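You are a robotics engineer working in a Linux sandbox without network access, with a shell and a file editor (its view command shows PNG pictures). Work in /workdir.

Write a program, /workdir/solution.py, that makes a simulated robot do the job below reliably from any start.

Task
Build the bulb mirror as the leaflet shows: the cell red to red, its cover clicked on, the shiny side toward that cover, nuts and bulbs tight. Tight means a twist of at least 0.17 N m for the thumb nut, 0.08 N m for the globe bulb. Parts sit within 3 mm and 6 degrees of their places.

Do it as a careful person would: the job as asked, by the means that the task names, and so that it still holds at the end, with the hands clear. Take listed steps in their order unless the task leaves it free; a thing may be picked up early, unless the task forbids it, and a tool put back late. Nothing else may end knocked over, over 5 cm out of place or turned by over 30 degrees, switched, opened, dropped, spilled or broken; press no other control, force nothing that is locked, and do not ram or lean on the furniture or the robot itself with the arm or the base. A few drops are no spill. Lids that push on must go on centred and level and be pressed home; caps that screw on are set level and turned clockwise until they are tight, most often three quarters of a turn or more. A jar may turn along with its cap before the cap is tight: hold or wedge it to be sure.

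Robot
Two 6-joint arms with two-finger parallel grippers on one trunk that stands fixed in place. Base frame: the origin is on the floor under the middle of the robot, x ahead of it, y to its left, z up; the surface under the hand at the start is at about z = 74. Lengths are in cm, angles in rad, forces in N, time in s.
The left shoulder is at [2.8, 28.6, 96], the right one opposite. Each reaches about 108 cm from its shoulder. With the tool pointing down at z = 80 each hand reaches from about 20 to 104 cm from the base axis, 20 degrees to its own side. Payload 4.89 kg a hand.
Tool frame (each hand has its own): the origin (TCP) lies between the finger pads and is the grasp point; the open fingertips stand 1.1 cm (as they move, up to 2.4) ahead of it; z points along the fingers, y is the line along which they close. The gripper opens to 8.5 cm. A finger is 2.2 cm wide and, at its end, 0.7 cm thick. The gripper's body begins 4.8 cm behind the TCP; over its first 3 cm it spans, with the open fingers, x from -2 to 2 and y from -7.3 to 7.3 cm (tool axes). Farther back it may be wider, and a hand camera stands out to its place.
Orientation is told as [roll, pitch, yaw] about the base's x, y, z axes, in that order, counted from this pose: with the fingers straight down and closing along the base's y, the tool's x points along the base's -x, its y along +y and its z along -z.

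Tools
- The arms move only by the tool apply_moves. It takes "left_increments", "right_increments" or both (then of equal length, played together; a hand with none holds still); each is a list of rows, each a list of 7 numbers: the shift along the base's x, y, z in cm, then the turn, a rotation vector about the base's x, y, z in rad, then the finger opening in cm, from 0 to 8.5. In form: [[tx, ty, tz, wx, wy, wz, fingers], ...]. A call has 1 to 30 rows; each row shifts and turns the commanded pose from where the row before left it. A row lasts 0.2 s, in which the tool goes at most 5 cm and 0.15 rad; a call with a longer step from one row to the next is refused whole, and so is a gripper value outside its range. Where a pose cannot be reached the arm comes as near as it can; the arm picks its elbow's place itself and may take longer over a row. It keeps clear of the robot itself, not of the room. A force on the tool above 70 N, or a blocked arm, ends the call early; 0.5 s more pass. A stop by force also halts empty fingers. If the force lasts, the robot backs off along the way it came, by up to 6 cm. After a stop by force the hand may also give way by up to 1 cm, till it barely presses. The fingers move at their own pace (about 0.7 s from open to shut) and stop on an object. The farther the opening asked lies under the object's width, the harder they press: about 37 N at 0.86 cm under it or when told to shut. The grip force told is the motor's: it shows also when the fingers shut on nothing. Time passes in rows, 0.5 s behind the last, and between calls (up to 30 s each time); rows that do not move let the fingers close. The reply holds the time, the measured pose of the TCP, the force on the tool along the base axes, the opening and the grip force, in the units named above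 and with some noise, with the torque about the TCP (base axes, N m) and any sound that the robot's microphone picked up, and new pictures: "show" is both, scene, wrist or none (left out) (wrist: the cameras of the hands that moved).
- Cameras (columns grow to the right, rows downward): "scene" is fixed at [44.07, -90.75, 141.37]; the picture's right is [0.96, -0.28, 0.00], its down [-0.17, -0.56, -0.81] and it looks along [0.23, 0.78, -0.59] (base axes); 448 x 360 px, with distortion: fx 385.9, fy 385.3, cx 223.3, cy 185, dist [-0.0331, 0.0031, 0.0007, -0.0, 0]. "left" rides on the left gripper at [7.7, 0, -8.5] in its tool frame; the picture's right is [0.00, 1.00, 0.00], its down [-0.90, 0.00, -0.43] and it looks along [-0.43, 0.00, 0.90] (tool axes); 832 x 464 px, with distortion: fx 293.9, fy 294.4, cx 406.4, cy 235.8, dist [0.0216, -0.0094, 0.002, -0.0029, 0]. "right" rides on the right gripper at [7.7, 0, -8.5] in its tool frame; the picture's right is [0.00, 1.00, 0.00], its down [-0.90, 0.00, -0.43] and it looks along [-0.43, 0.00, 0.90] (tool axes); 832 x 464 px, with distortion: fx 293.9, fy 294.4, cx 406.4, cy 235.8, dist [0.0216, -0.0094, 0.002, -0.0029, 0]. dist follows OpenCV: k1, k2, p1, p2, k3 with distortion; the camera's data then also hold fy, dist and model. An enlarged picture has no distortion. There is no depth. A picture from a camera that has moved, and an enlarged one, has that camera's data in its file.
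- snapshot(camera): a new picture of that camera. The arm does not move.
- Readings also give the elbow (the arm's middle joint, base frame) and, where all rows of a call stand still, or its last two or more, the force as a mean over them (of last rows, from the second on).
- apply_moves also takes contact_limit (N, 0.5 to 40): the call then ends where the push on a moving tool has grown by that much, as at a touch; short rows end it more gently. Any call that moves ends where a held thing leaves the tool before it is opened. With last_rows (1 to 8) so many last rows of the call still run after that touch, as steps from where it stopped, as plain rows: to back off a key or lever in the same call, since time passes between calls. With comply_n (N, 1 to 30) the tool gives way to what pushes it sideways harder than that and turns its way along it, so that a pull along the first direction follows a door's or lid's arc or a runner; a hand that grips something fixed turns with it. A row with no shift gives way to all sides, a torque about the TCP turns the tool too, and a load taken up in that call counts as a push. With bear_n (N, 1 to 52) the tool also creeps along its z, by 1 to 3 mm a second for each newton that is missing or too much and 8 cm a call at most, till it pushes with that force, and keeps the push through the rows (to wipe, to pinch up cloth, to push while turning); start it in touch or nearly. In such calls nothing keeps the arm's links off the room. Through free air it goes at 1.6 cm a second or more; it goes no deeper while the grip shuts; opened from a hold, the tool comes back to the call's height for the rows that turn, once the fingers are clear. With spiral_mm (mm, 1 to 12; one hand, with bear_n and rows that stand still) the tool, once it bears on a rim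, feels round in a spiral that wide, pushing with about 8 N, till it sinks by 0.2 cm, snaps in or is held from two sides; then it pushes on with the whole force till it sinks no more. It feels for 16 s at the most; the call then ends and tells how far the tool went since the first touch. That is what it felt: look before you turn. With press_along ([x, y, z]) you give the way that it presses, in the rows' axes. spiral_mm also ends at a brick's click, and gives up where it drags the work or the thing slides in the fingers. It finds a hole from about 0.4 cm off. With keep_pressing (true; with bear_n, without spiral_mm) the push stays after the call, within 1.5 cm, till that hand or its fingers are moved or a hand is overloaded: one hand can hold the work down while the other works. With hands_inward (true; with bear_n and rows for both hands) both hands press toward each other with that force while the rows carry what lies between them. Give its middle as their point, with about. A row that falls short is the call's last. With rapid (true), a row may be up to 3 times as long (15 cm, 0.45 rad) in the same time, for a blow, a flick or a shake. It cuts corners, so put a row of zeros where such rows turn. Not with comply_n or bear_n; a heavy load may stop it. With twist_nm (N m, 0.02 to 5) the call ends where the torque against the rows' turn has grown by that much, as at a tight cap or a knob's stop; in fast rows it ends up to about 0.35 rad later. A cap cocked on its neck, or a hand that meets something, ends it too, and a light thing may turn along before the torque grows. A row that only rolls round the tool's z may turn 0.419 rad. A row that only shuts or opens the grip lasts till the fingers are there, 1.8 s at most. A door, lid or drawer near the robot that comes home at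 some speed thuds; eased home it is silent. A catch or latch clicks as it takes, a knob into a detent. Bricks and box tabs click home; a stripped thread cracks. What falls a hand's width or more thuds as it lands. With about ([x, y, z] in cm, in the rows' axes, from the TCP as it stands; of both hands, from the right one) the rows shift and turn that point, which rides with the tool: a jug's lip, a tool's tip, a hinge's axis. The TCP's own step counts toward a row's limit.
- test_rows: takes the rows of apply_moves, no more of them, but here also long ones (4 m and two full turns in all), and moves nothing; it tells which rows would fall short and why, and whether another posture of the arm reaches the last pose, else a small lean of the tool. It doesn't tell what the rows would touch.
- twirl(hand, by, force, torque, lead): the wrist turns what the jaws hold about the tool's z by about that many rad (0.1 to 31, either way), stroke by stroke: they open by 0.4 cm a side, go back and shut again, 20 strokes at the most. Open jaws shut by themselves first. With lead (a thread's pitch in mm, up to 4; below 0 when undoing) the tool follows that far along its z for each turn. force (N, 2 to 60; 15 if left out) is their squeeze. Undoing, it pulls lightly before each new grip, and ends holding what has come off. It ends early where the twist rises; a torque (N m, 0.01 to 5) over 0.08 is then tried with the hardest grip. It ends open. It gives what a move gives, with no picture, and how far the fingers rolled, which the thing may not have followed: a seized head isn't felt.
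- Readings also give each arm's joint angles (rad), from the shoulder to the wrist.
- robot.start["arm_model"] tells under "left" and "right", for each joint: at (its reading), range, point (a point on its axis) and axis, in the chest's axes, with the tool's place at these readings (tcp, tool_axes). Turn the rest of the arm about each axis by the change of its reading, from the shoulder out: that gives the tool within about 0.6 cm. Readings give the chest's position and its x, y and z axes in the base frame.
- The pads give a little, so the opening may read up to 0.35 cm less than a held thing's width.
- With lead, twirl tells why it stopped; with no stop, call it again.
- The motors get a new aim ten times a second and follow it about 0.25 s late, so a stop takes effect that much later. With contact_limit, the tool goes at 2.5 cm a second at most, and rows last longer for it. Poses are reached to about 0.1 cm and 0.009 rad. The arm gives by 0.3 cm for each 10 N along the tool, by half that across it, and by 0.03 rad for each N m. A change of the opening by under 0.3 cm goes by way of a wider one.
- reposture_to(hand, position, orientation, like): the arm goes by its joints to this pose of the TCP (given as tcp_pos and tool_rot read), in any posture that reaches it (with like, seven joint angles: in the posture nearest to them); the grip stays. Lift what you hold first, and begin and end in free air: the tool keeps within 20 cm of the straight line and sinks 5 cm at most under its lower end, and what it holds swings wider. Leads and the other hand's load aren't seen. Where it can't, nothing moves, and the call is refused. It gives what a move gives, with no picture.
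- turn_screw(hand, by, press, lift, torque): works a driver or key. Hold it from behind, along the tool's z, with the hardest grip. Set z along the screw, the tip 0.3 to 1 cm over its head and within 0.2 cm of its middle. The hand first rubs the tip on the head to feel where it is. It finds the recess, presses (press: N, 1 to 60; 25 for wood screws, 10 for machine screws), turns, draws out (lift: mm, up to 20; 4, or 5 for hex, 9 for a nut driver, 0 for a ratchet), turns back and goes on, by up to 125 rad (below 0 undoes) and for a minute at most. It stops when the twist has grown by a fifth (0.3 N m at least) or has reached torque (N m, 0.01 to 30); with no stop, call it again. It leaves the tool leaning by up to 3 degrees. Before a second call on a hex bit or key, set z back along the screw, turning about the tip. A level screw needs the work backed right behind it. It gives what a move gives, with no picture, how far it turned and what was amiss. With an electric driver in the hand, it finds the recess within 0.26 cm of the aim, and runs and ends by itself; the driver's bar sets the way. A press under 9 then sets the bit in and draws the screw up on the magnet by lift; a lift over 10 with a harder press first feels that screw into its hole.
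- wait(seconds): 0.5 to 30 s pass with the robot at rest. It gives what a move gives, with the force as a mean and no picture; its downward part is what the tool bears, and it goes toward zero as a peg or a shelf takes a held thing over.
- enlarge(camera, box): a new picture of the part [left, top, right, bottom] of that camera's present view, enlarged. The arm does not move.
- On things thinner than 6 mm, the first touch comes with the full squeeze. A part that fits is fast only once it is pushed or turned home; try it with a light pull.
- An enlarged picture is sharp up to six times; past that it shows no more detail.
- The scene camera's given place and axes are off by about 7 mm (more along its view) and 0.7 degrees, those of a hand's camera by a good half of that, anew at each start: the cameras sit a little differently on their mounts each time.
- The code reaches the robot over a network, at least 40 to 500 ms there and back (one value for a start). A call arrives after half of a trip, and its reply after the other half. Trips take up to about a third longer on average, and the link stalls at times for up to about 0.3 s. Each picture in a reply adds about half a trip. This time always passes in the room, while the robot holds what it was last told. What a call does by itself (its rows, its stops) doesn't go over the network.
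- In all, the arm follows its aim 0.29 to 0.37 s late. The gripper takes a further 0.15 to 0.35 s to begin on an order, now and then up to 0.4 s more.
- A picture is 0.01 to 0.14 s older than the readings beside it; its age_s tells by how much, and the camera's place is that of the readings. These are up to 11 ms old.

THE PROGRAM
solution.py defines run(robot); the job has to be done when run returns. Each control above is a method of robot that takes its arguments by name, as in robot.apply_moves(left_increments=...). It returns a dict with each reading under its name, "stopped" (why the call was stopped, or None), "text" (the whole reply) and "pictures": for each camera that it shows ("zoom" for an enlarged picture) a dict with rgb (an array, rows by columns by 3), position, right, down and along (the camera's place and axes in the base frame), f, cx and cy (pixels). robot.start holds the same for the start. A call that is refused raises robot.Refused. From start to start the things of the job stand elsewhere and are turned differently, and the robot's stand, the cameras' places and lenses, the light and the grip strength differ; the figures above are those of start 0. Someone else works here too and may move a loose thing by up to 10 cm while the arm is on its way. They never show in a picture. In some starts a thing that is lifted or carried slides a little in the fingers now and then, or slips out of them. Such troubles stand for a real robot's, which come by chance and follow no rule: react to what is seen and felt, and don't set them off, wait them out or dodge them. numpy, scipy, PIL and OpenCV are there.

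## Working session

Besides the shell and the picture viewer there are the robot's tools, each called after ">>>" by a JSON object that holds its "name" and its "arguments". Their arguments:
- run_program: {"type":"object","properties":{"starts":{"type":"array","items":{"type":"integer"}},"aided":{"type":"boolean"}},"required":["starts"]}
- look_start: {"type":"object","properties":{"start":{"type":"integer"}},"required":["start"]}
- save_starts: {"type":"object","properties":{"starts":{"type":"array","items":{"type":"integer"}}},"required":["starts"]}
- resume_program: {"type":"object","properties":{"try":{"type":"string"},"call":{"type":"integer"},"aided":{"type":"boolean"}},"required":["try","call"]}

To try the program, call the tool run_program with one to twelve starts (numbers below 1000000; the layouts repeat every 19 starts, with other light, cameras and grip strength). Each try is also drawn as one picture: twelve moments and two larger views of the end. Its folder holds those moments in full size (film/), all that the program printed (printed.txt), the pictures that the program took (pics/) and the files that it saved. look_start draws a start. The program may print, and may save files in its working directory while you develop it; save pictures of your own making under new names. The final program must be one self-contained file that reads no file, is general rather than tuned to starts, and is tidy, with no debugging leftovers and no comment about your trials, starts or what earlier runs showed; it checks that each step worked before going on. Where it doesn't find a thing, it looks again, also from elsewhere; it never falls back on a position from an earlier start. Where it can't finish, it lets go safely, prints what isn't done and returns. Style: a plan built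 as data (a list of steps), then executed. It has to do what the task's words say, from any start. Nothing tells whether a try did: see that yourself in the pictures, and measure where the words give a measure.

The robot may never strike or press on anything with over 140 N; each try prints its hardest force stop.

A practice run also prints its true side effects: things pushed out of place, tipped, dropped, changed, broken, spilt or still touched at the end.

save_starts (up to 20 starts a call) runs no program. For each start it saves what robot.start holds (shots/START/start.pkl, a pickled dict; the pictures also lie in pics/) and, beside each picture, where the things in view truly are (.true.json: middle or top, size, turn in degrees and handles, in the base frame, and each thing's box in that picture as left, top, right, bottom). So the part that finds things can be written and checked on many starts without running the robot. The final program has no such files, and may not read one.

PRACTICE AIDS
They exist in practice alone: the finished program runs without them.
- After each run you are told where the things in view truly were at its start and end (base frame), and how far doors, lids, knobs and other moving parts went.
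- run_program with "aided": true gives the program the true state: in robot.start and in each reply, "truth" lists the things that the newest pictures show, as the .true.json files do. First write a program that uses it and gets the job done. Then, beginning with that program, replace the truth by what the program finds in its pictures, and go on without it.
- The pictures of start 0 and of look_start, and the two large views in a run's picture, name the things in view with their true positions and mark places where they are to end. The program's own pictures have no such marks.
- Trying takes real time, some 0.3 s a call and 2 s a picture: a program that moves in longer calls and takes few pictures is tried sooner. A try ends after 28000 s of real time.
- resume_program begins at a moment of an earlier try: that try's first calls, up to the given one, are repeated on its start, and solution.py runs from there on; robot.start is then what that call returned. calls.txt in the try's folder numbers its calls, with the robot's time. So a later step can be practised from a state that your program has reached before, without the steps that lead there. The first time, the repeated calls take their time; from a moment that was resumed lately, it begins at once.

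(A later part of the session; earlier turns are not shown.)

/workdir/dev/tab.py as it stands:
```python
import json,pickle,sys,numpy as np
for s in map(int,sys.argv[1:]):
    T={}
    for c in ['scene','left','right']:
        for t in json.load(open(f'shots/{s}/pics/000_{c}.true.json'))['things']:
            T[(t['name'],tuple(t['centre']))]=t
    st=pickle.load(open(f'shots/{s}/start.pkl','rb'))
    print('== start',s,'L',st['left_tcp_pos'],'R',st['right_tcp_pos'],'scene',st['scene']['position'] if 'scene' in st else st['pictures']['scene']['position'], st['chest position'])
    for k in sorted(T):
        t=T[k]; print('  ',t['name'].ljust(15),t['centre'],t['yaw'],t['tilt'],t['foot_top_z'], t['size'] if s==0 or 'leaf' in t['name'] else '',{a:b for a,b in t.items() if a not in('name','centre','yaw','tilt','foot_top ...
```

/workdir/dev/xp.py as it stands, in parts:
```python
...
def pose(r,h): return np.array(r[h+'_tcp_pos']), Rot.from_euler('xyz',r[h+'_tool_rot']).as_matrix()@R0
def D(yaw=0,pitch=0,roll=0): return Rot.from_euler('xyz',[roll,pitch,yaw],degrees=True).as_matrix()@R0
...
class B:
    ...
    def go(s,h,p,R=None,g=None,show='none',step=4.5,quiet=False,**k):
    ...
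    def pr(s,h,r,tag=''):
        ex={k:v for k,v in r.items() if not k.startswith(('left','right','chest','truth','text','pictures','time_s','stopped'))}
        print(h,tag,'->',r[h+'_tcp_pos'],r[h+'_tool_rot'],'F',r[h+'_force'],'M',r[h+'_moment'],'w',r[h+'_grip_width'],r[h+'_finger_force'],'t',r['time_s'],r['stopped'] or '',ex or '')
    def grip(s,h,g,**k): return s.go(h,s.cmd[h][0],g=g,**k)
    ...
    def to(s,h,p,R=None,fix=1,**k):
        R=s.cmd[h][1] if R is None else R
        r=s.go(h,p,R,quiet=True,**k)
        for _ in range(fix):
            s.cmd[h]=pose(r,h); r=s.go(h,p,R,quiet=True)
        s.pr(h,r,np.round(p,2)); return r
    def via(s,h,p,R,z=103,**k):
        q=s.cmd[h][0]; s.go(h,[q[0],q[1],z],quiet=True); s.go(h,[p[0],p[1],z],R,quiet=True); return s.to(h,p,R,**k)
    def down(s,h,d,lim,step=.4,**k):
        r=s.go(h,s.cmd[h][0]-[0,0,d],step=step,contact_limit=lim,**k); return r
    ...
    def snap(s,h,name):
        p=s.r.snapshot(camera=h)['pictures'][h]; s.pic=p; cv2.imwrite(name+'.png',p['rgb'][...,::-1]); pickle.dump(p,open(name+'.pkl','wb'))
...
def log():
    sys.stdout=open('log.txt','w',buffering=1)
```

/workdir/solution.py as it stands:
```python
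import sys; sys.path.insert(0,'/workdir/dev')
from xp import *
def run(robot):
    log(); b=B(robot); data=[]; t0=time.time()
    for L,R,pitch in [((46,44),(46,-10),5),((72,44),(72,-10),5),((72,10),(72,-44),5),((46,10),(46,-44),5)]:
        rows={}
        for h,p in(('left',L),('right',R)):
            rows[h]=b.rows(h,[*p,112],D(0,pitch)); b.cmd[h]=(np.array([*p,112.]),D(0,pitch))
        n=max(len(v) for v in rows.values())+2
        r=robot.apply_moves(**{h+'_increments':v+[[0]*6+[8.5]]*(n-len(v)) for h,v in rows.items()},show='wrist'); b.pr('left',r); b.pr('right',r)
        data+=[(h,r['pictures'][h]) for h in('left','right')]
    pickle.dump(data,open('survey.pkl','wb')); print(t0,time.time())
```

View /workdir/tmp/sv0.png

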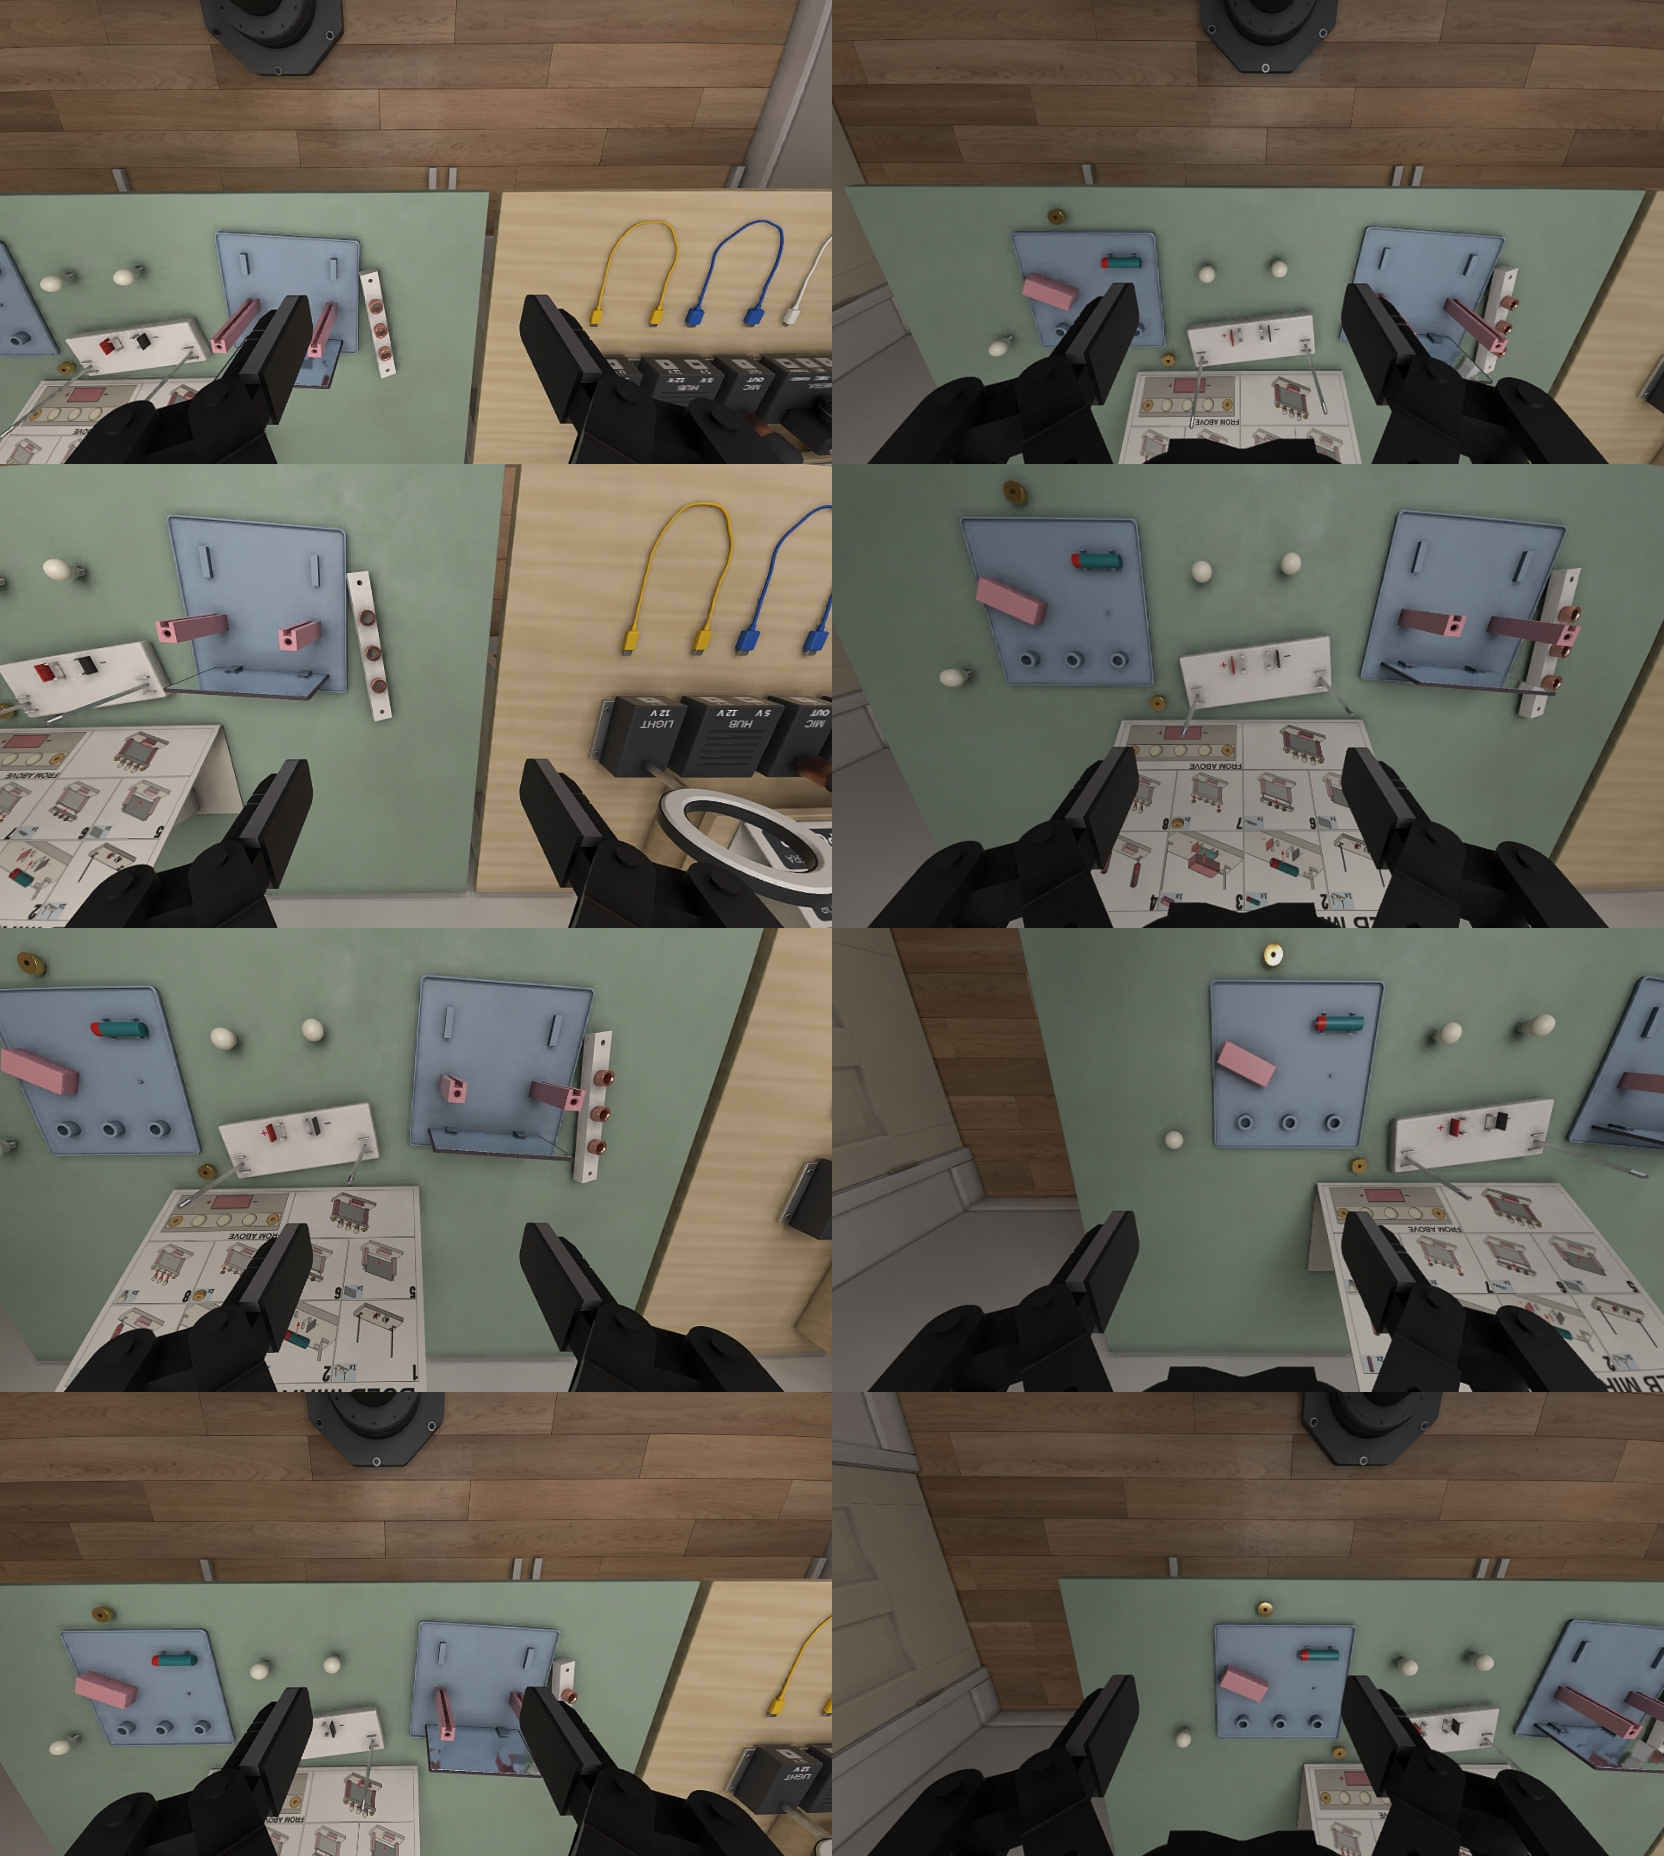

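View /workdir/tmp/sv8.png

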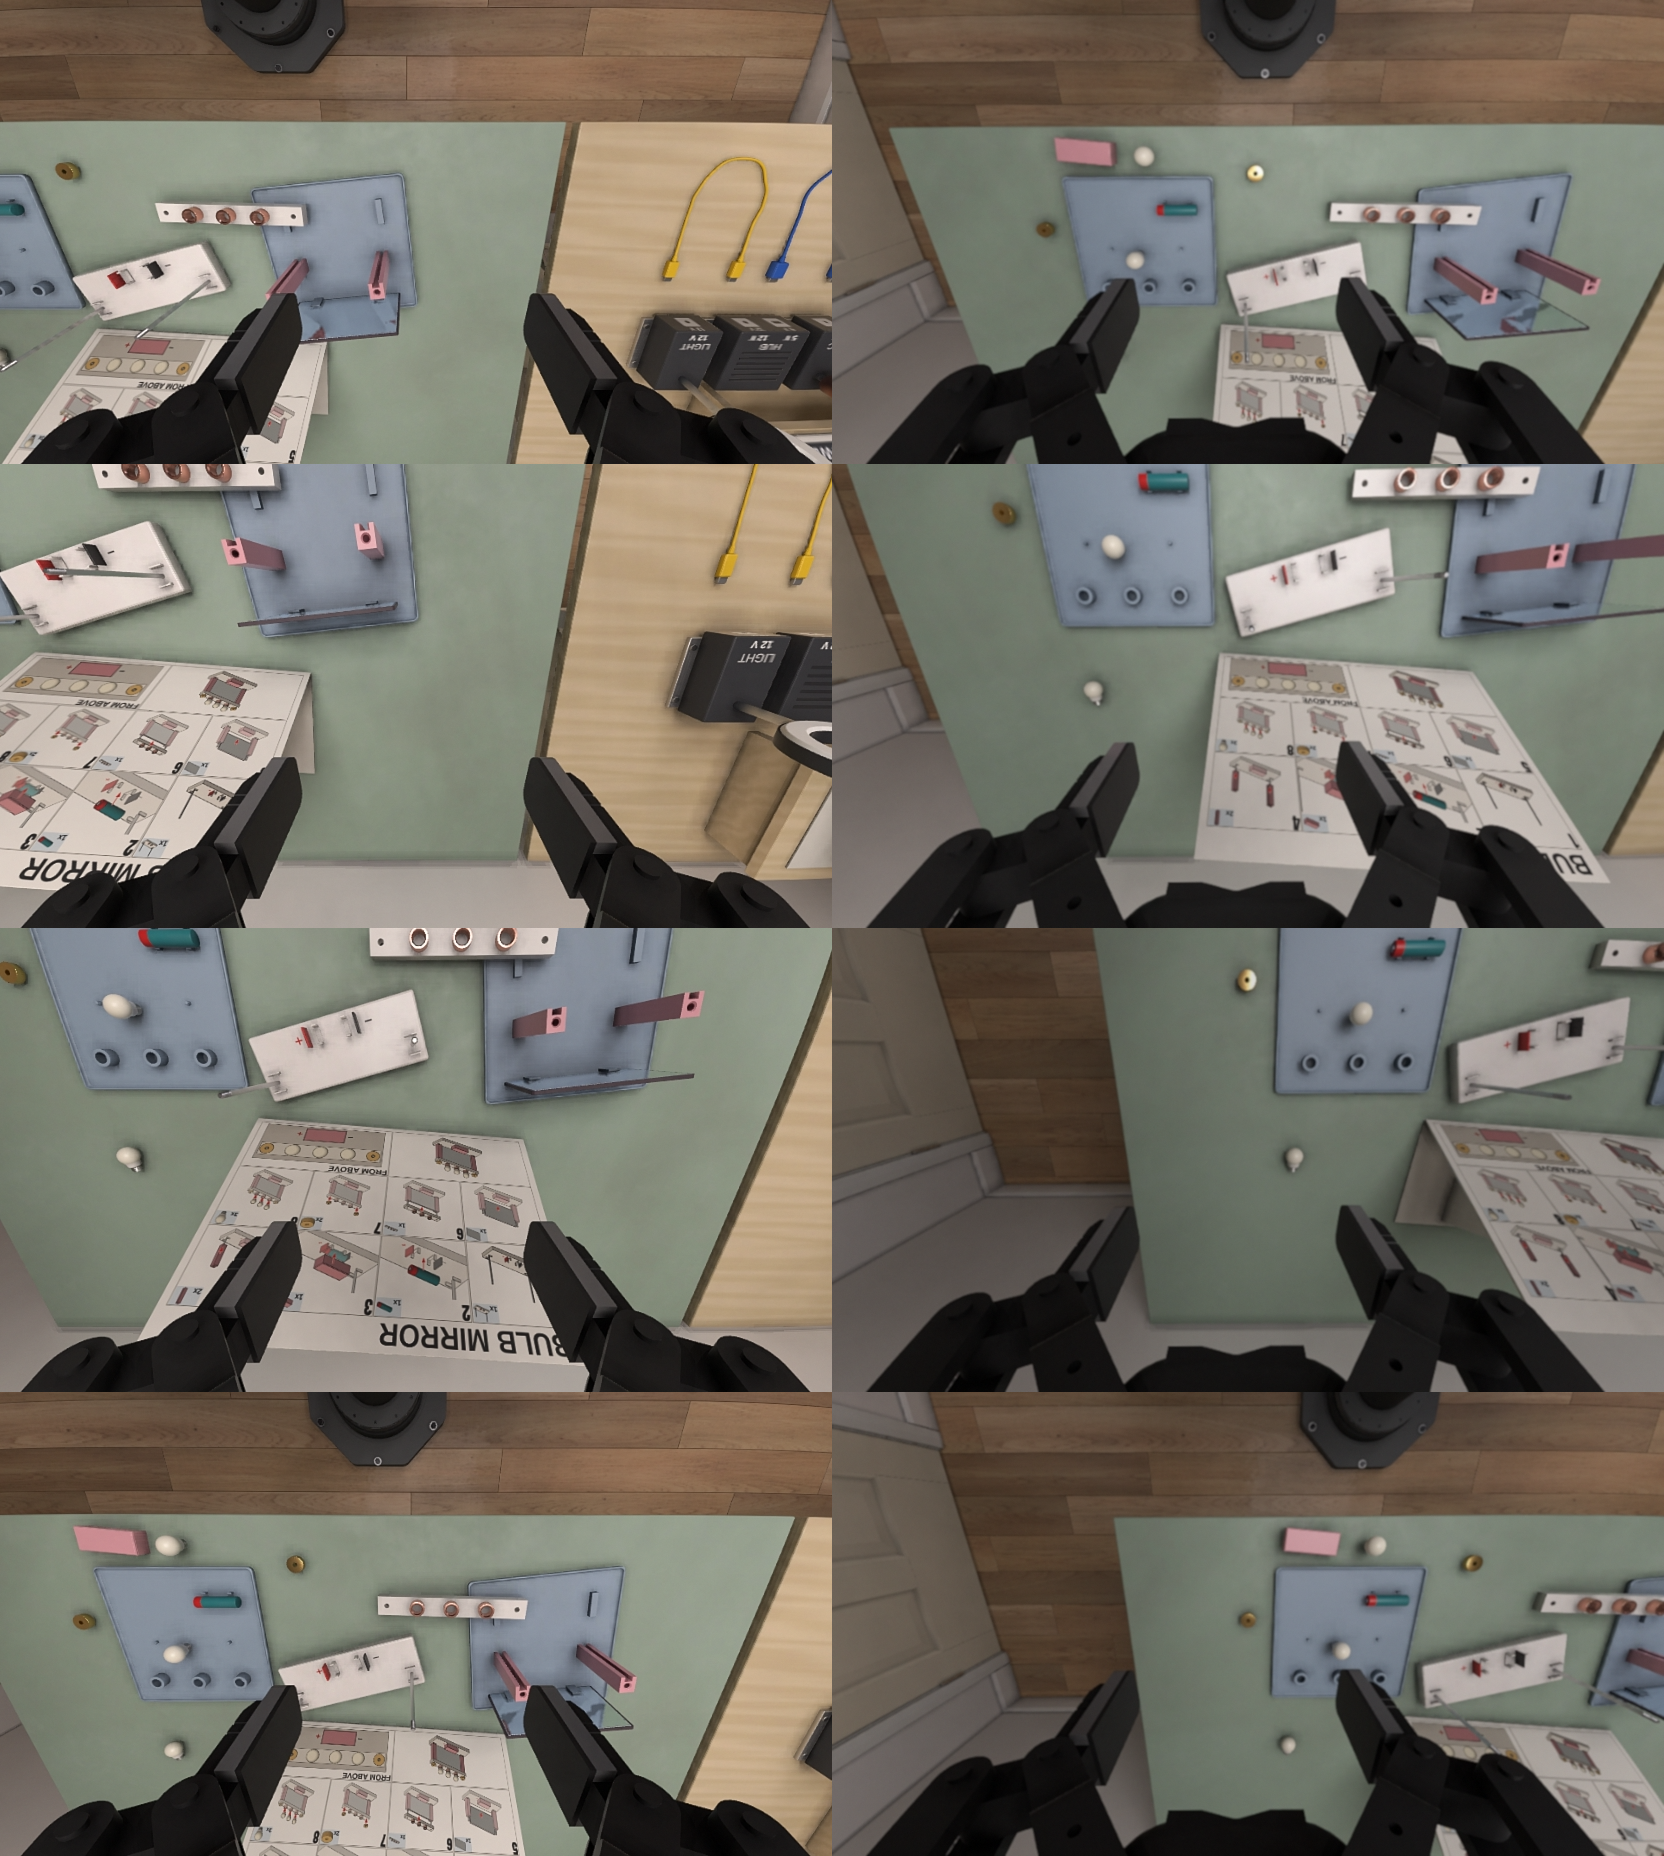

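```bash
cd /workdir && cat runs/008_start2/solution.py; tail -45 runs/008_start2/log.txt | cut -c1-230; tail -32 runs/008_start2/calls.txt | cut -c1-170; cat runs/008_start2/printed.txt | tail -30
```

```text
import sys; sys.path.insert(0,'/workdir/dev')
from xp import *
def F(x,y,z): return np.array([60.463+y,6.98-x,74+z])
def run(robot):
    log(); b=B(robot); L,R='left','right'
    def mv(rows,tag,**k):
        r=robot.apply_moves(right_increments=rows,**k); b.pr(R,r,tag+f" j7={r['right_joint angles'][6]}"); b.cmd[R]=pose(r,R); b.last=r; return r
    def roll(a,g,lead,rate,tag,still=0,**k):
        n=int(np.ceil(abs(a)/rate)); return mv([[0,0,-lead*a/n/6.283,0,0,-a/n,g]]*n+[[0]*6+[g]]*still,tag,**k)
    def j7(): return b.last['right_joint angles'][6]
    def screw(P,w,lead,tw,strokes):
        for i in range(strokes):
            mv([[0]*6+[w+1]],'open'); roll(-2.8-j7(),w+1,0,.41,'back',2)
            z=b.cmd[R][0][2]; Rr=b.cmd[R][1]; b.g[R]=w+1; b.go(R,[*P[:2],z],D(np.degrees(np.arctan2(-Rr[1,0],-Rr[0,0]))),quiet=True)
            mv([[0]*6+[w-.2]],'shut')
            r=roll(2.8-j7(),w-.2,lead,.3,'turn',2,twist_nm=tw)
            if r['stopped']: break
        mv([[0]*6+[w+1]],'open'); roll(-1-j7(),w+1,0,.41,'back',2); mv([[0]*6+[0]],'shut')
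    b.g[R]=4.2
    Rt=D(90,-12); n=np.array([61.761,-7.528,74.8])
    b.via(R,n-Rt@[0,0,9],Rt); b.go(R,n-Rt@[0,0,1.95],contact_limit=5,step=.5); b.grip(R,0); b.go(R,n-Rt@[0,0,9])
    b.via(R,F(10,2,17.5)-Rt@[0,0,1.95],Rt,z=97); b.down(R,2,3,step=.2); b.grip(R,3.6)
    b.go(R,F(10,2,21),D(90)); b.to(R,F(10,2,15.6+2.6)); b.snap(R,'n0')
    screw(F(10,2,0),2.42,.1,.08,9); b.snap(R,'n1')
    for i in range(14):
        r=roll(.06,0,0,.03,'fine',5)
        if r['right_moment'][2]>.3: break
    mv([[0]*6+[4.5]],'open'); b.g[R]=4.5; b.snap(R,'n2'); b.go(R,F(10,2,24),D(90))
    b.via(R,[51.2,8.9,82],D(90),z=100); b.to(R,[51.2,8.9,77.04+1.3]); b.grip(R,2.3); b.snap(R,'b0')
    b.via(R,F(0,2,16.4+4.34+.6),D(90),z=100); b.down(R,2.5,3,step=.2); b.snap(R,'b1')
    screw(F(0,2,0),2.8,.2,.05,5); b.snap(R,'b2')
    for i in range(14):
        r=roll(.06,0,0,.03,'fine',5)
        if r['right_moment'][2]>.16: break
    mv([[0]*6+[4.5]],'open'); b.g[R]=4.5; b.snap(R,'b3'); b.go(R,F(0,2,28)); b.snap(R,'b4')
right open j7=2.796 -> [62.49, -3.02, 92.22] [-0.007, -0.002, -2.389] F [-0.8, 0.2, 0.1] M [0.01, 0.0, 0.01] w 3.42 0.0 t 360.0  
right back j7=-2.793 -> [62.48, -3.0, 92.21] [-0.002, -0.003, -3.084] F [0.0, -0.3, 0.4] M [0.01, 0.0, -0.01] w 3.42 0.1 t 364.3  
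right shut j7=-2.791 -> [62.47, -3.0, 92.22] [-0.002, 0.005, -3.084] F [1.4, -0.3, 0.5] M [0.0, 0.0, 0.02] w 2.24 0.0 t 367.2  
right turn j7=2.793 -> [62.48, -3.02, 92.21] [-0.004, 0.0, -2.386] F [0.0, 0.2, -0.3] M [0.0, 0.0, 0.0] w 2.24 0.1 t 372.5  
right open j7=2.791 -> [62.48, -3.02, 92.21] [-0.004, -0.002, -2.386] F [0.2, 1.5, -0.2] M [-0.01, 0.0, 0.02] w 3.43 0.1 t 374.2  
right back j7=-0.995 -> [62.47, -3.06, 92.2] [0.0, -0.001, 1.401] F [-0.2, 0.5, -0.6] M [0.0, -0.01, 0.01] w 3.43 0.1 t 377.7  
right shut j7=-0.993 -> [62.47, -3.06, 92.2] [-0.002, -0.001, 1.399] F [0.7, -0.9, 1.0] M [0.01, -0.01, -0.02] w 0.57 27.9 t 379.5  
right fine j7=-0.939 -> [62.47, -3.06, 92.2] [-0.002, -0.002, 1.345] F [-0.2, 0.9, -0.4] M [0.02, -0.01, 0.03] w 0.57 28.0 t 382.7  
right fine j7=-0.881 -> [62.47, -3.06, 92.2] [-0.001, -0.001, 1.288] F [0.1, 0.0, 0.1] M [-0.01, -0.01, 0.03] w 0.53 27.6 t 385.1  
right fine j7=-0.819 -> [62.46, -3.05, 92.2] [-0.002, -0.002, 1.225] F [0.8, 0.2, 0.1] M [0.0, -0.01, 0.07] w 0.54 27.5 t 387.6  
right fine j7=-0.761 -> [62.46, -3.05, 92.2] [-0.002, -0.002, 1.168] F [1.3, -0.6, -0.9] M [-0.02, 0.0, 0.08] w 0.54 27.9 t 390.0  
right fine j7=-0.695 -> [62.46, -3.05, 92.2] [-0.002, -0.002, 1.101] F [-0.2, 0.1, 0.1] M [-0.01, 0.0, 0.06] w 0.54 27.9 t 392.5  
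right fine j7=-0.635 -> [62.45, -3.04, 92.2] [-0.002, -0.002, 1.042] F [0.2, -0.5, -0.8] M [0.01, 0.0, 0.07] w 0.54 28.1 t 395.0  
right fine j7=-0.572 -> [62.45, -3.04, 92.2] [-0.002, -0.002, 0.979] F [0.0, 0.4, 0.9] M [0.0, -0.02, 0.03] w 0.54 27.2 t 397.4  
right fine j7=-0.517 -> [62.45, -3.04, 92.2] [-0.002, -0.002, 0.925] F [0.1, -0.2, 0.0] M [-0.01, 0.02, 0.03] w 0.54 27.4 t 399.9  
right fine j7=-0.456 -> [62.45, -3.04, 92.2] [0.0, -0.001, 0.862] F [-1.1, -0.1, -0.1] M [0.0, 0.0, 0.0] w 0.54 28.0 t 402.3  
right fine j7=-0.396 -> [62.42, -3.04, 92.19] [-0.001, -0.002, 0.805] F [-0.1, 0.6, -0.4] M [-0.01, -0.01, 0.08] w 0.48 27.8 t 404.8  
right fine j7=-0.337 -> [62.42, -3.04, 92.19] [-0.002, -0.002, 0.745] F [0.0, -1.0, 0.0] M [0.05, -0.03, 0.07] w 0.54 27.6 t 407.3  
right fine j7=-0.278 -> [62.42, -3.04, 92.19] [-0.002, -0.002, 0.684] F [-0.2, -0.7, 0.0] M [-0.02, 0.01, 0.06] w 0.54 27.8 t 409.8  
right fine j7=-0.216 -> [62.42, -3.04, 92.19] [-0.002, -0.002, 0.625] F [-0.1, 0.3, 0.7] M [0.04, 0.0, 0.03] w 0.54 27.2 t 412.3  
right fine j7=-0.159 -> [62.41, -3.03, 92.19] [-0.002, -0.002, 0.567] F [0.5, 0.5, -1.3] M [0.02, 0.02, 0.04] w 0.54 27.2 t 414.7  
right open j7=-0.15 -> [62.41, -3.03, 92.19] [-0.002, -0.002, 0.559] F [-0.2, 0.4, -0.1] M [-0.01, 0.01, 0.04] w 4.49 0.0 t 416.6  
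right [62.46 -3.02 98.  ] -> [62.55, -3.1, 98.15] [-0.002, 0.002, 1.572] F [-0.5, 0.6, -0.1] M [0.0, 0.0, -0.01] w 4.49 0.0 t 420.0  
right [51.2  8.9 82. ] -> [51.26, 8.91, 82.1] [-0.002, 0.002, 1.569] F [0.0, 0.7, 0.2] M [-0.01, -0.03, 0.04] w 4.49 0.1 t 426.2  
right [51.2   8.9  78.34] -> [51.25, 8.88, 78.38] [-0.002, -0.007, 1.571] F [0.8, 0.4, -0.2] M [-0.01, -0.01, -0.03] w 4.49 0.1 t 428.8  
right [51.2   8.9  78.34] -> [51.24, 8.87, 78.38] [-0.002, -0.007, 1.571] F [-0.2, 0.2, 0.1] M [0.01, 0.02, 0.03] w 2.74 14.5 t 431.3  
right [62.46  6.98 95.34] -> [62.48, 6.99, 95.29] [-0.002, 0.002, 1.571] F [-0.7, -0.3, 0.1] M [-0.04, 0.02, 0.0] w 2.74 13.8 t 438.6  
right [62.46  6.98 92.84] -> [62.47, 6.95, 94.32] [-0.002, 0.002, 1.571] F [-0.7, 0.0, 0.1] M [0.04, 0.0, 0.06] w 2.74 13.9 t 441.2 stopped in row 8 (right hand): the force on the tool changed by as much as was asked; the commande
right open j7=-1.035 -> [62.47, 6.95, 94.32] [-0.002, 0.002, 1.571] F [-0.4, -0.1, 1.2] M [-0.03, 0.01, 0.03] w 3.83 0.1 t 444.0  
right back j7=-2.805 -> [62.47, 6.96, 94.31] [0.0, 0.002, -2.943] F [0.0, -0.4, -0.8] M [0.01, 0.0, -0.02] w 3.83 0.0 t 446.4  
right shut j7=-2.805 -> [62.47, 6.96, 94.32] [0.0, 0.002, -2.944] F [0.3, 0.9, -0.6] M [0.02, -0.02, -0.01] w 3.8 0.0 t 450.2  
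right turn j7=2.8 -> [62.48, 6.96, 94.08] [0.0, 0.002, -2.267] F [0.1, -0.5, 0.4] M [0.01, 0.05, 0.02] w 2.77 4.4 t 455.4  
right open j7=2.8 -> [62.48, 7.0, 94.14] [0.0, 0.002, -2.265] F [0.4, 0.6, 0.0] M [0.02, 0.02, -0.03] w 3.81 0.0 t 457.2  
right back j7=-2.798 -> [62.46, 7.01, 94.08] [0.005, 0.0, -2.948] F [0.8, -0.2, 0.1] M [-0.03, -0.02, 0.0] w 3.81 0.0 t 461.4  
right shut j7=-2.8 -> [62.46, 6.99, 94.09] [-0.002, 0.002, -2.95] F [0.0, -0.3, 0.2] M [-0.03, -0.02, -0.02] w 2.78 2.8 t 464.5  
right turn j7=2.794 -> [62.5, 6.94, 93.85] [-0.006, 0.002, -2.264] F [0.5, -0.5, 0.4] M [-0.01, 0.0, -0.02] w 2.78 3.4 t 469.8  
right open j7=2.794 -> [62.51, 6.95, 93.99] [-0.006, 0.002, -2.262] F [0.9, 0.5, -0.7] M [0.02, 0.02, -0.02] w 3.79 0.2 t 471.5  
right back j7=-2.796 -> [62.5, 6.98, 93.98] [-0.002, 0.0, -2.955] F [0.1, 0.2, -0.2] M [0.04, 0.01, 0.03] w 3.79 0.1 t 475.7  
right shut j7=-2.794 -> [62.5, 6.97, 94.0] [-0.002, 0.0, -2.955] F [0.0, -0.7, -0.1] M [-0.01, -0.02, 0.04] w 2.76 2.7 t 478.7  
right turn j7=2.801 -> [62.46, 6.94, 93.72] [-0.002, 0.0, -2.269] F [-1.3, -0.6, 0.1] M [0.0, -0.03, -0.05] w 2.76 3.2 t 483.9  
right open j7=2.801 -> [62.46, 6.94, 93.71] [-0.002, 0.0, -2.269] F [0.4, -0.2, 0.3] M [0.0, 0.03, -0.04] w 3.82 0.1 t 485.8  
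right back j7=-2.801 -> [62.42, 6.97, 93.75] [0.0, 0.0, -2.948] F [-0.1, 0.0, 0.3] M [0.0, -0.04, -0.01] w 3.82 0.1 t 490.1  
right shut j7=-2.8 -> [62.43, 6.97, 93.75] [0.0, 0.0, -2.949] F [0.4, -0.6, -0.6] M [0.01, 0.01, -0.01] w 2.74 2.6 t 493.0  
right turn j7=-0.998 -> [62.44, 6.97, 93.68] [-0.001, 0.0, 1.534] F [0.7, 0.4, 0.1] M [0.01, -0.03, -0.03] w 2.74 2.9 t 495.5 stopped in row 8 (right hand): the torque grew by the amount asked; the commanded pose is now the measur
right open j7=-1.0 -> [62.44, 6.97, 93.68] [-0.001, 0.0, 1.534] F [0.3, 0.1, 0.3] M [0.02, 0.0, 0.01] w 3.83 0.1 t 497.1  
198 426.2 s apply_moves
199 427.5 s apply_moves
200 428.8 s apply_moves
201 431.3 s apply_moves
202 431.9 s snapshot
203 434.2 s apply_moves
204 435.9 s apply_moves
205 437.3 s apply_moves
206 438.6 s apply_moves
207 441.2 s apply_moves
208 441.7 s snapshot
209 444.0 s apply_moves
210 446.4 s apply_moves
211 447.7 s apply_moves
212 450.2 s apply_moves
213 455.4 s apply_moves
214 457.2 s apply_moves
215 461.4 s apply_moves
216 462.8 s apply_moves
217 464.5 s apply_moves
218 469.8 s apply_moves
219 471.5 s apply_moves
220 475.7 s apply_moves
221 477.0 s apply_moves
222 478.7 s apply_moves
223 483.9 s apply_moves
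224 485.8 s apply_moves
225 490.1 s apply_moves
226 491.3 s apply_moves
227 493.0 s apply_moves
228 495.5 s apply_moves
229 497.1 s apply_moves
Traceback (most recent call last):
  File "solution.py", line 31, in run
    screw(F(0,2,0),2.8,.2,.05,5); b.snap(R,'b2')
    ~~~~~^^^^^^^^^^^^^^^^^^^^^^^
  File "solution.py", line 18, in screw
    mv([[0]*6+[w+1]],'open'); roll(-1-j7(),w+1,0,.41,'back',2); mv([[0]*6+[0]],'shut')
                              ~~~~^^^^^^^^^^^^^^^^^^^^^^^^^^^^
  File "solution.py", line 9, in roll
    n=int(np.ceil(abs(a)/rate)); return mv([[0,0,-lead*a/n/6.283,0,0,-a/n,g]]*n+[[0]*6+[g]]*still,tag,**k)
                                                 ~~~~~~~^~
ZeroDivisionError: float division by zero
```

```bash
cd /workdir && python -c "
import pickle,json
s=pickle.load(open('shots/2/start.pkl','rb'))
print(list(s))
print(json.dumps(s['arm_model'])[:3500])
print(s['text'][:1500])
"
```

```text
['stopped', 'text', 'time_s', 'left_tcp_pos', 'left_tool_rot', 'left_force', 'left_moment', 'left_grip_width', 'left_finger_force', 'left_joint angles', 'left_elbow', 'right_tcp_pos', 'right_tool_rot', 'right_force', 'right_moment', 'right_grip_width', 'right_finger_force', 'right_joint angles', 'right_elbow', 'chest position', 'chest axes', 'pictures', 'arm_model']
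{"left": {"at": [-0.14329, -0.02077, 0.0, 1.91655, 1.8956, 1.5708, -0.14329], "range": [[-2.96706, 2.96706], [-1.65806, 1.95477], [0.0, 0.0], [0.03491, 2.86234], [-1.15192, 4.76475], [-2.96706, 2.96706], [-3.05433, 3.05433]], "point": [[6.0, 42.0, 0.0], [7.97, 28.34, 0.0], [7.97, 28.34, 0.0], [5.22, 41.18, 42.49], [41.99, 46.49, 29.98], [43.81, 33.92, 29.98], [53.7, 35.34, 19.98]], "axis": [[0.0, 0.0, -1.0], [-0.1428, 0.9897, 0.0], [0.0, 0.0, 0.0], [-0.1428, 0.9897, 0.0], [0.1428, -0.9897, 0.0], [0.9897, 0.1428, 0.0], [0.0, 0.0, 1.0]], "slides": [false, false, false, false, false, false, false], "tcp": [53.7, 35.34, 5.77], "tool_axes": [[-1.0, 0.0, 0.0], [0.0, 1.0, 0.0], [0.0, 0.0, -1.0]]}, "right": {"at": [0.39759, 0.2721, 0.0, 1.5399, 1.81252, 1.57097, 0.39741], "range": [[-2.96706, 2.96706], [-1.65806, 1.95477], [0.0, 0.0], [0.03491, 2.86234], [-1.15192, 4.76475], [-2.96706, 2.96706], [-3.05433, 3.05433]], "point": [[6.0, -42.0, 0.0], [0.66, -29.28, 0.0], [0.66, -29.28, 0.0], [16.26, -36.93, 40.94], [51.35, -22.19, 31.57], [46.44, -10.48, 31.57], [55.66, -6.61, 21.58]], "axis": [[0.0, 0.0, 1.0], [-0.3872, 0.922, 0.0], [0.0, 0.0, 0.0], [-0.3872, 0.922, 0.0], [0.3872, -0.922, 0.0], [-0.922, -0.3872, -0.0005], [0.0005, 0.0001, -1.0]], "slides": [false, false, false, false, false, false, false], "tcp": [55.67, -6.61, 7.37], "tool_axes": [[-1.0, -0.0002, -0.0005], [-0.0002, 1.0, 0.0001], [0.0005, 0.0001, -1.0]]}}
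time_s: 0.0
left_tcp_pos: [53.7, 35.34, 101.79]
left_tool_rot: [0.0, 0.0, 0.0]
left_force: [-0.4, -1.1, 0.1]
left_moment: [0.01, -0.02, 0.05]
left_grip_width: 8.51
left_finger_force: 0.0
left_joint angles: [-0.143, -0.021, 0.0, 1.916, 1.895, 1.571, -0.143]
left_elbow: [5.2, 41.22, 138.32]
right_tcp_pos: [55.65, -6.6, 103.37]
right_tool_rot: [0.0, 0.0, 0.0]
right_force: [0.7, 0.5, 0.5]
right_moment: [-0.04, 0.01, -0.01]
right_grip_width: 8.5
right_finger_force: 0.0
right_joint angles: [0.398, 0.272, 0.0, 1.539, 1.812, 1.571, 0.398]
right_elbow: [16.41, -36.82, 136.54]
chest position: [-0.0, 0.01, 96.0]
chest axes: [[1.0, 0.0, 0.0], [0.0, 1.0, 0.0], [0.0, 0.0, 1.0]]
```

```bash
cd /workdir && python dev/tab.py 2 | grep -E "nut|bulb |foot" && cat > solution.py <<'E'
import sys; sys.path.insert(0,'/workdir/dev')
from xp import *
import json
def F(x,y,z): return np.array([60.463+y,6.98-x,74+z])
NUT=[t['centre'] for c in('scene','left','right') for t in json.load(open(f'/workdir/shots/2/pics/000_{c}.true.json'))['things'] if t['name']=='thumb nut' and abs(t['centre'][0]-61.8)>1][0]
def run(robot):
    log(); b=B(robot); L,R='left','right'
    def mv(rows,tag,**k):
        r=robot.apply_moves(right_increments=rows,**k); b.pr(R,r,tag+f" j7={r['right_joint angles'][6]}"); b.cmd[R]=pose(r,R); b.last=r; return r
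    def roll(a,g,lead,rate,tag,still=0,**k):
        n=max(1,int(np.ceil(abs(a)/rate))); return mv([[0,0,-lead*a/n/6.283,0,0,-a/n,g]]*n+[[0]*6+[g]]*still,tag,**k)
    def j7(): return b.last['right_joint angles'][6]
    def centre(P,z,g):
        Rr=b.cmd[R][1]; b.g[R]=g; b.go(R,[*P[:2],z],D(np.degrees(np.arctan2(-Rr[1,0],-Rr[0,0]))),quiet=True)
    mv([[0]*6+[2.3]],'shut'); print(b.last['text'])
    for i in range(24):
        r=roll(.06,2.3,0,.03,'fine',8)
        if i==0: print(r['text'])
        if r['right_moment'][2]>.22: break
    mv([[0]*6+[4.5]],'open'); b.g[R]=4.5; b.snap(R,'b3'); b.go(R,F(0,2,28))
    b.via(R,[NUT[0],NUT[1],82],D(90),z=102); b.to(R,[NUT[0],NUT[1],NUT[2]-.63+2.75]); b.grip(R,0); b.snap(R,'n0')
    b.via(R,F(10,2,16.3+2.75+.5),D(90),z=102); b.snap(R,'n1')
    for dx,dy in[(0,0),(.1,0),(-.1,0),(0,.1),(0,-.1),(.1,.1),(-.1,.1),(.1,-.1),(-.1,-.1),(.2,0),(-.2,0)]:
        b.go(R,F(10+dx,2+dy,16.3+2.75+.3),D(90)); r=b.down(R,1.5,3,step=.15)
        if r['right_tcp_pos'][2]<74+16.3+2.75-.4: break
    else: return
    b.grip(R,3.6); b.snap(R,'n2'); z=74+15.6+2.7
    for i in range(10):
        roll(-2.8-j7(),3.3,0,.41,'back',2); centre(F(10,2,0),z,3.3); mv([[0]*6+[2.2]],'shut')
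        r=roll(2.8-j7(),2.2,.1,.41,'turn',2,twist_nm=.07); z=max(z-.089,74+14.97+2.7); mv([[0]*6+[3.3]],'open')
        if r['stopped'] and i>3: break
    roll(-1.5-j7(),3.3,0,.41,'back',2); centre(F(10,2,0),z,3.3); b.snap(R,'n3'); mv([[0]*6+[0]],'shut')
    for i in range(40):
        r=roll(.06,0,0,.03,'fine',8)
        if r['right_moment'][2]>.5: break
    mv([[0]*6+[4.5]],'open'); b.g[R]=4.5; b.snap(R,'n4'); b.go(R,F(10,2,28))
E
```

```text
   bulb tray       [59.0, -24.4, 75.0] -96.0 0 [74.0, 76.0]  
   globe bulb      [51.2, 8.9, 76.2] -116.0 0 [74.0, 78.5]  
   globe bulb      [67.7, -20.7, 76.7] -86.0 0 [74.5, 79.0]  
   globe bulb      [68.8, -1.3, 76.2] -175.0 0 [74.0, 78.5]  
   mirror foot     [60.5, 7.0, 82.2] -90.0 0 [74.0, 90.3]  
   thumb nut       [61.8, -7.5, 74.6] 84.0 0 [74.0, 75.3]  
   thumb nut       [68.7, -12.2, 74.9] 70.0 20 [73.8, 76.0]  
```

>>> {"name": "resume_program", "arguments": {"try": "008_start2", "call": 229}}

```text
start 2: the program ran to its end; ended at 647 s after 63 calls; force stops 1, the hardest at 70 N; side effects: none; picture: runs/010_start2/film.png
truly, at the start (base frame, cm): mirror foot middle [60.5, 7.0, 82.2], turned -90.0 degrees; grooved post middle [62.9, 44.7, 80.0], turned 176.0 degrees; grooved post middle [62.0, 30.7, 80.0], turned 176.0 degrees; mirror panel middle [69.8, 37.3, 79.9], turned -94.0 degrees; light bar middle [50.7, 35.5, 76.7], turned -90.0 degrees; battery cell middle [53.0, -17.8, 75.4], turned -96.0 degrees; battery cover middle [46.7, -3.6, 75.2], turned -29.0 degrees; thumb nut middle [68.7, -12.2, 74.9], turned 70.0 degrees; thumb nut middle [61.8, -7.5, 74.6], turned 84.0 degrees; globe bulb middle [51.2, 8.9, 76.2], turned -116.0 degrees; globe bulb middle [67.7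, -20.7, 76.7], turned -86.0 degrees; globe bulb middle [68.8, -1.3, 76.2], turned -175.0 degrees; frame tray middle [60.7, 37.8, 75.7], turned -94.0 degrees; bulb tray middle [59.0, -24.4, 75.0], turned -96.0 degrees; mirror leaflet middle [84.7, 4.8, 87.3], turned -90.0 degrees
truly, at the end (base frame, cm): mirror foot middle [61.2, 6.8, 82.2], turned -94.0 degrees; grooved post middle [62.6, -3.2, 81.7], turned 86.0 degrees; grooved post middle [63.9, 16.4, 81.7], turned -95.0 degrees; mirror panel middle [63.2, 6.6, 81.6], turned -94.0 degrees; light bar middle [63.3, 6.7, 88.8], turned -94.0 degrees; battery cover middle [58.8, 6.9, 77.5], turned -94.0 degrees; thumb nut middle [68.7, -12.2, 74.9], turned 70.0 degrees; thumb nut middle [62.6, -3.3, 90.2], turned 89.0 degrees; globe bulb middle [51.2, 8.9, 76.2], turned -116.0 degrees; globe bulb middle [67.7, -20.7, 76.7], turned -86.0 degrees; globe bulb middle [68.8, -1.3, 76.2], turned -175.0 degrees; mirror leaflet middle [84.7, 4.8, 87.3], turned -90.0 degrees; frame tray middle [60.7, 37.8, 75.7], turned -94.0 degrees; bulb tray middle [59.0, -24.4, 75.0], turned -96.0 degrees
```

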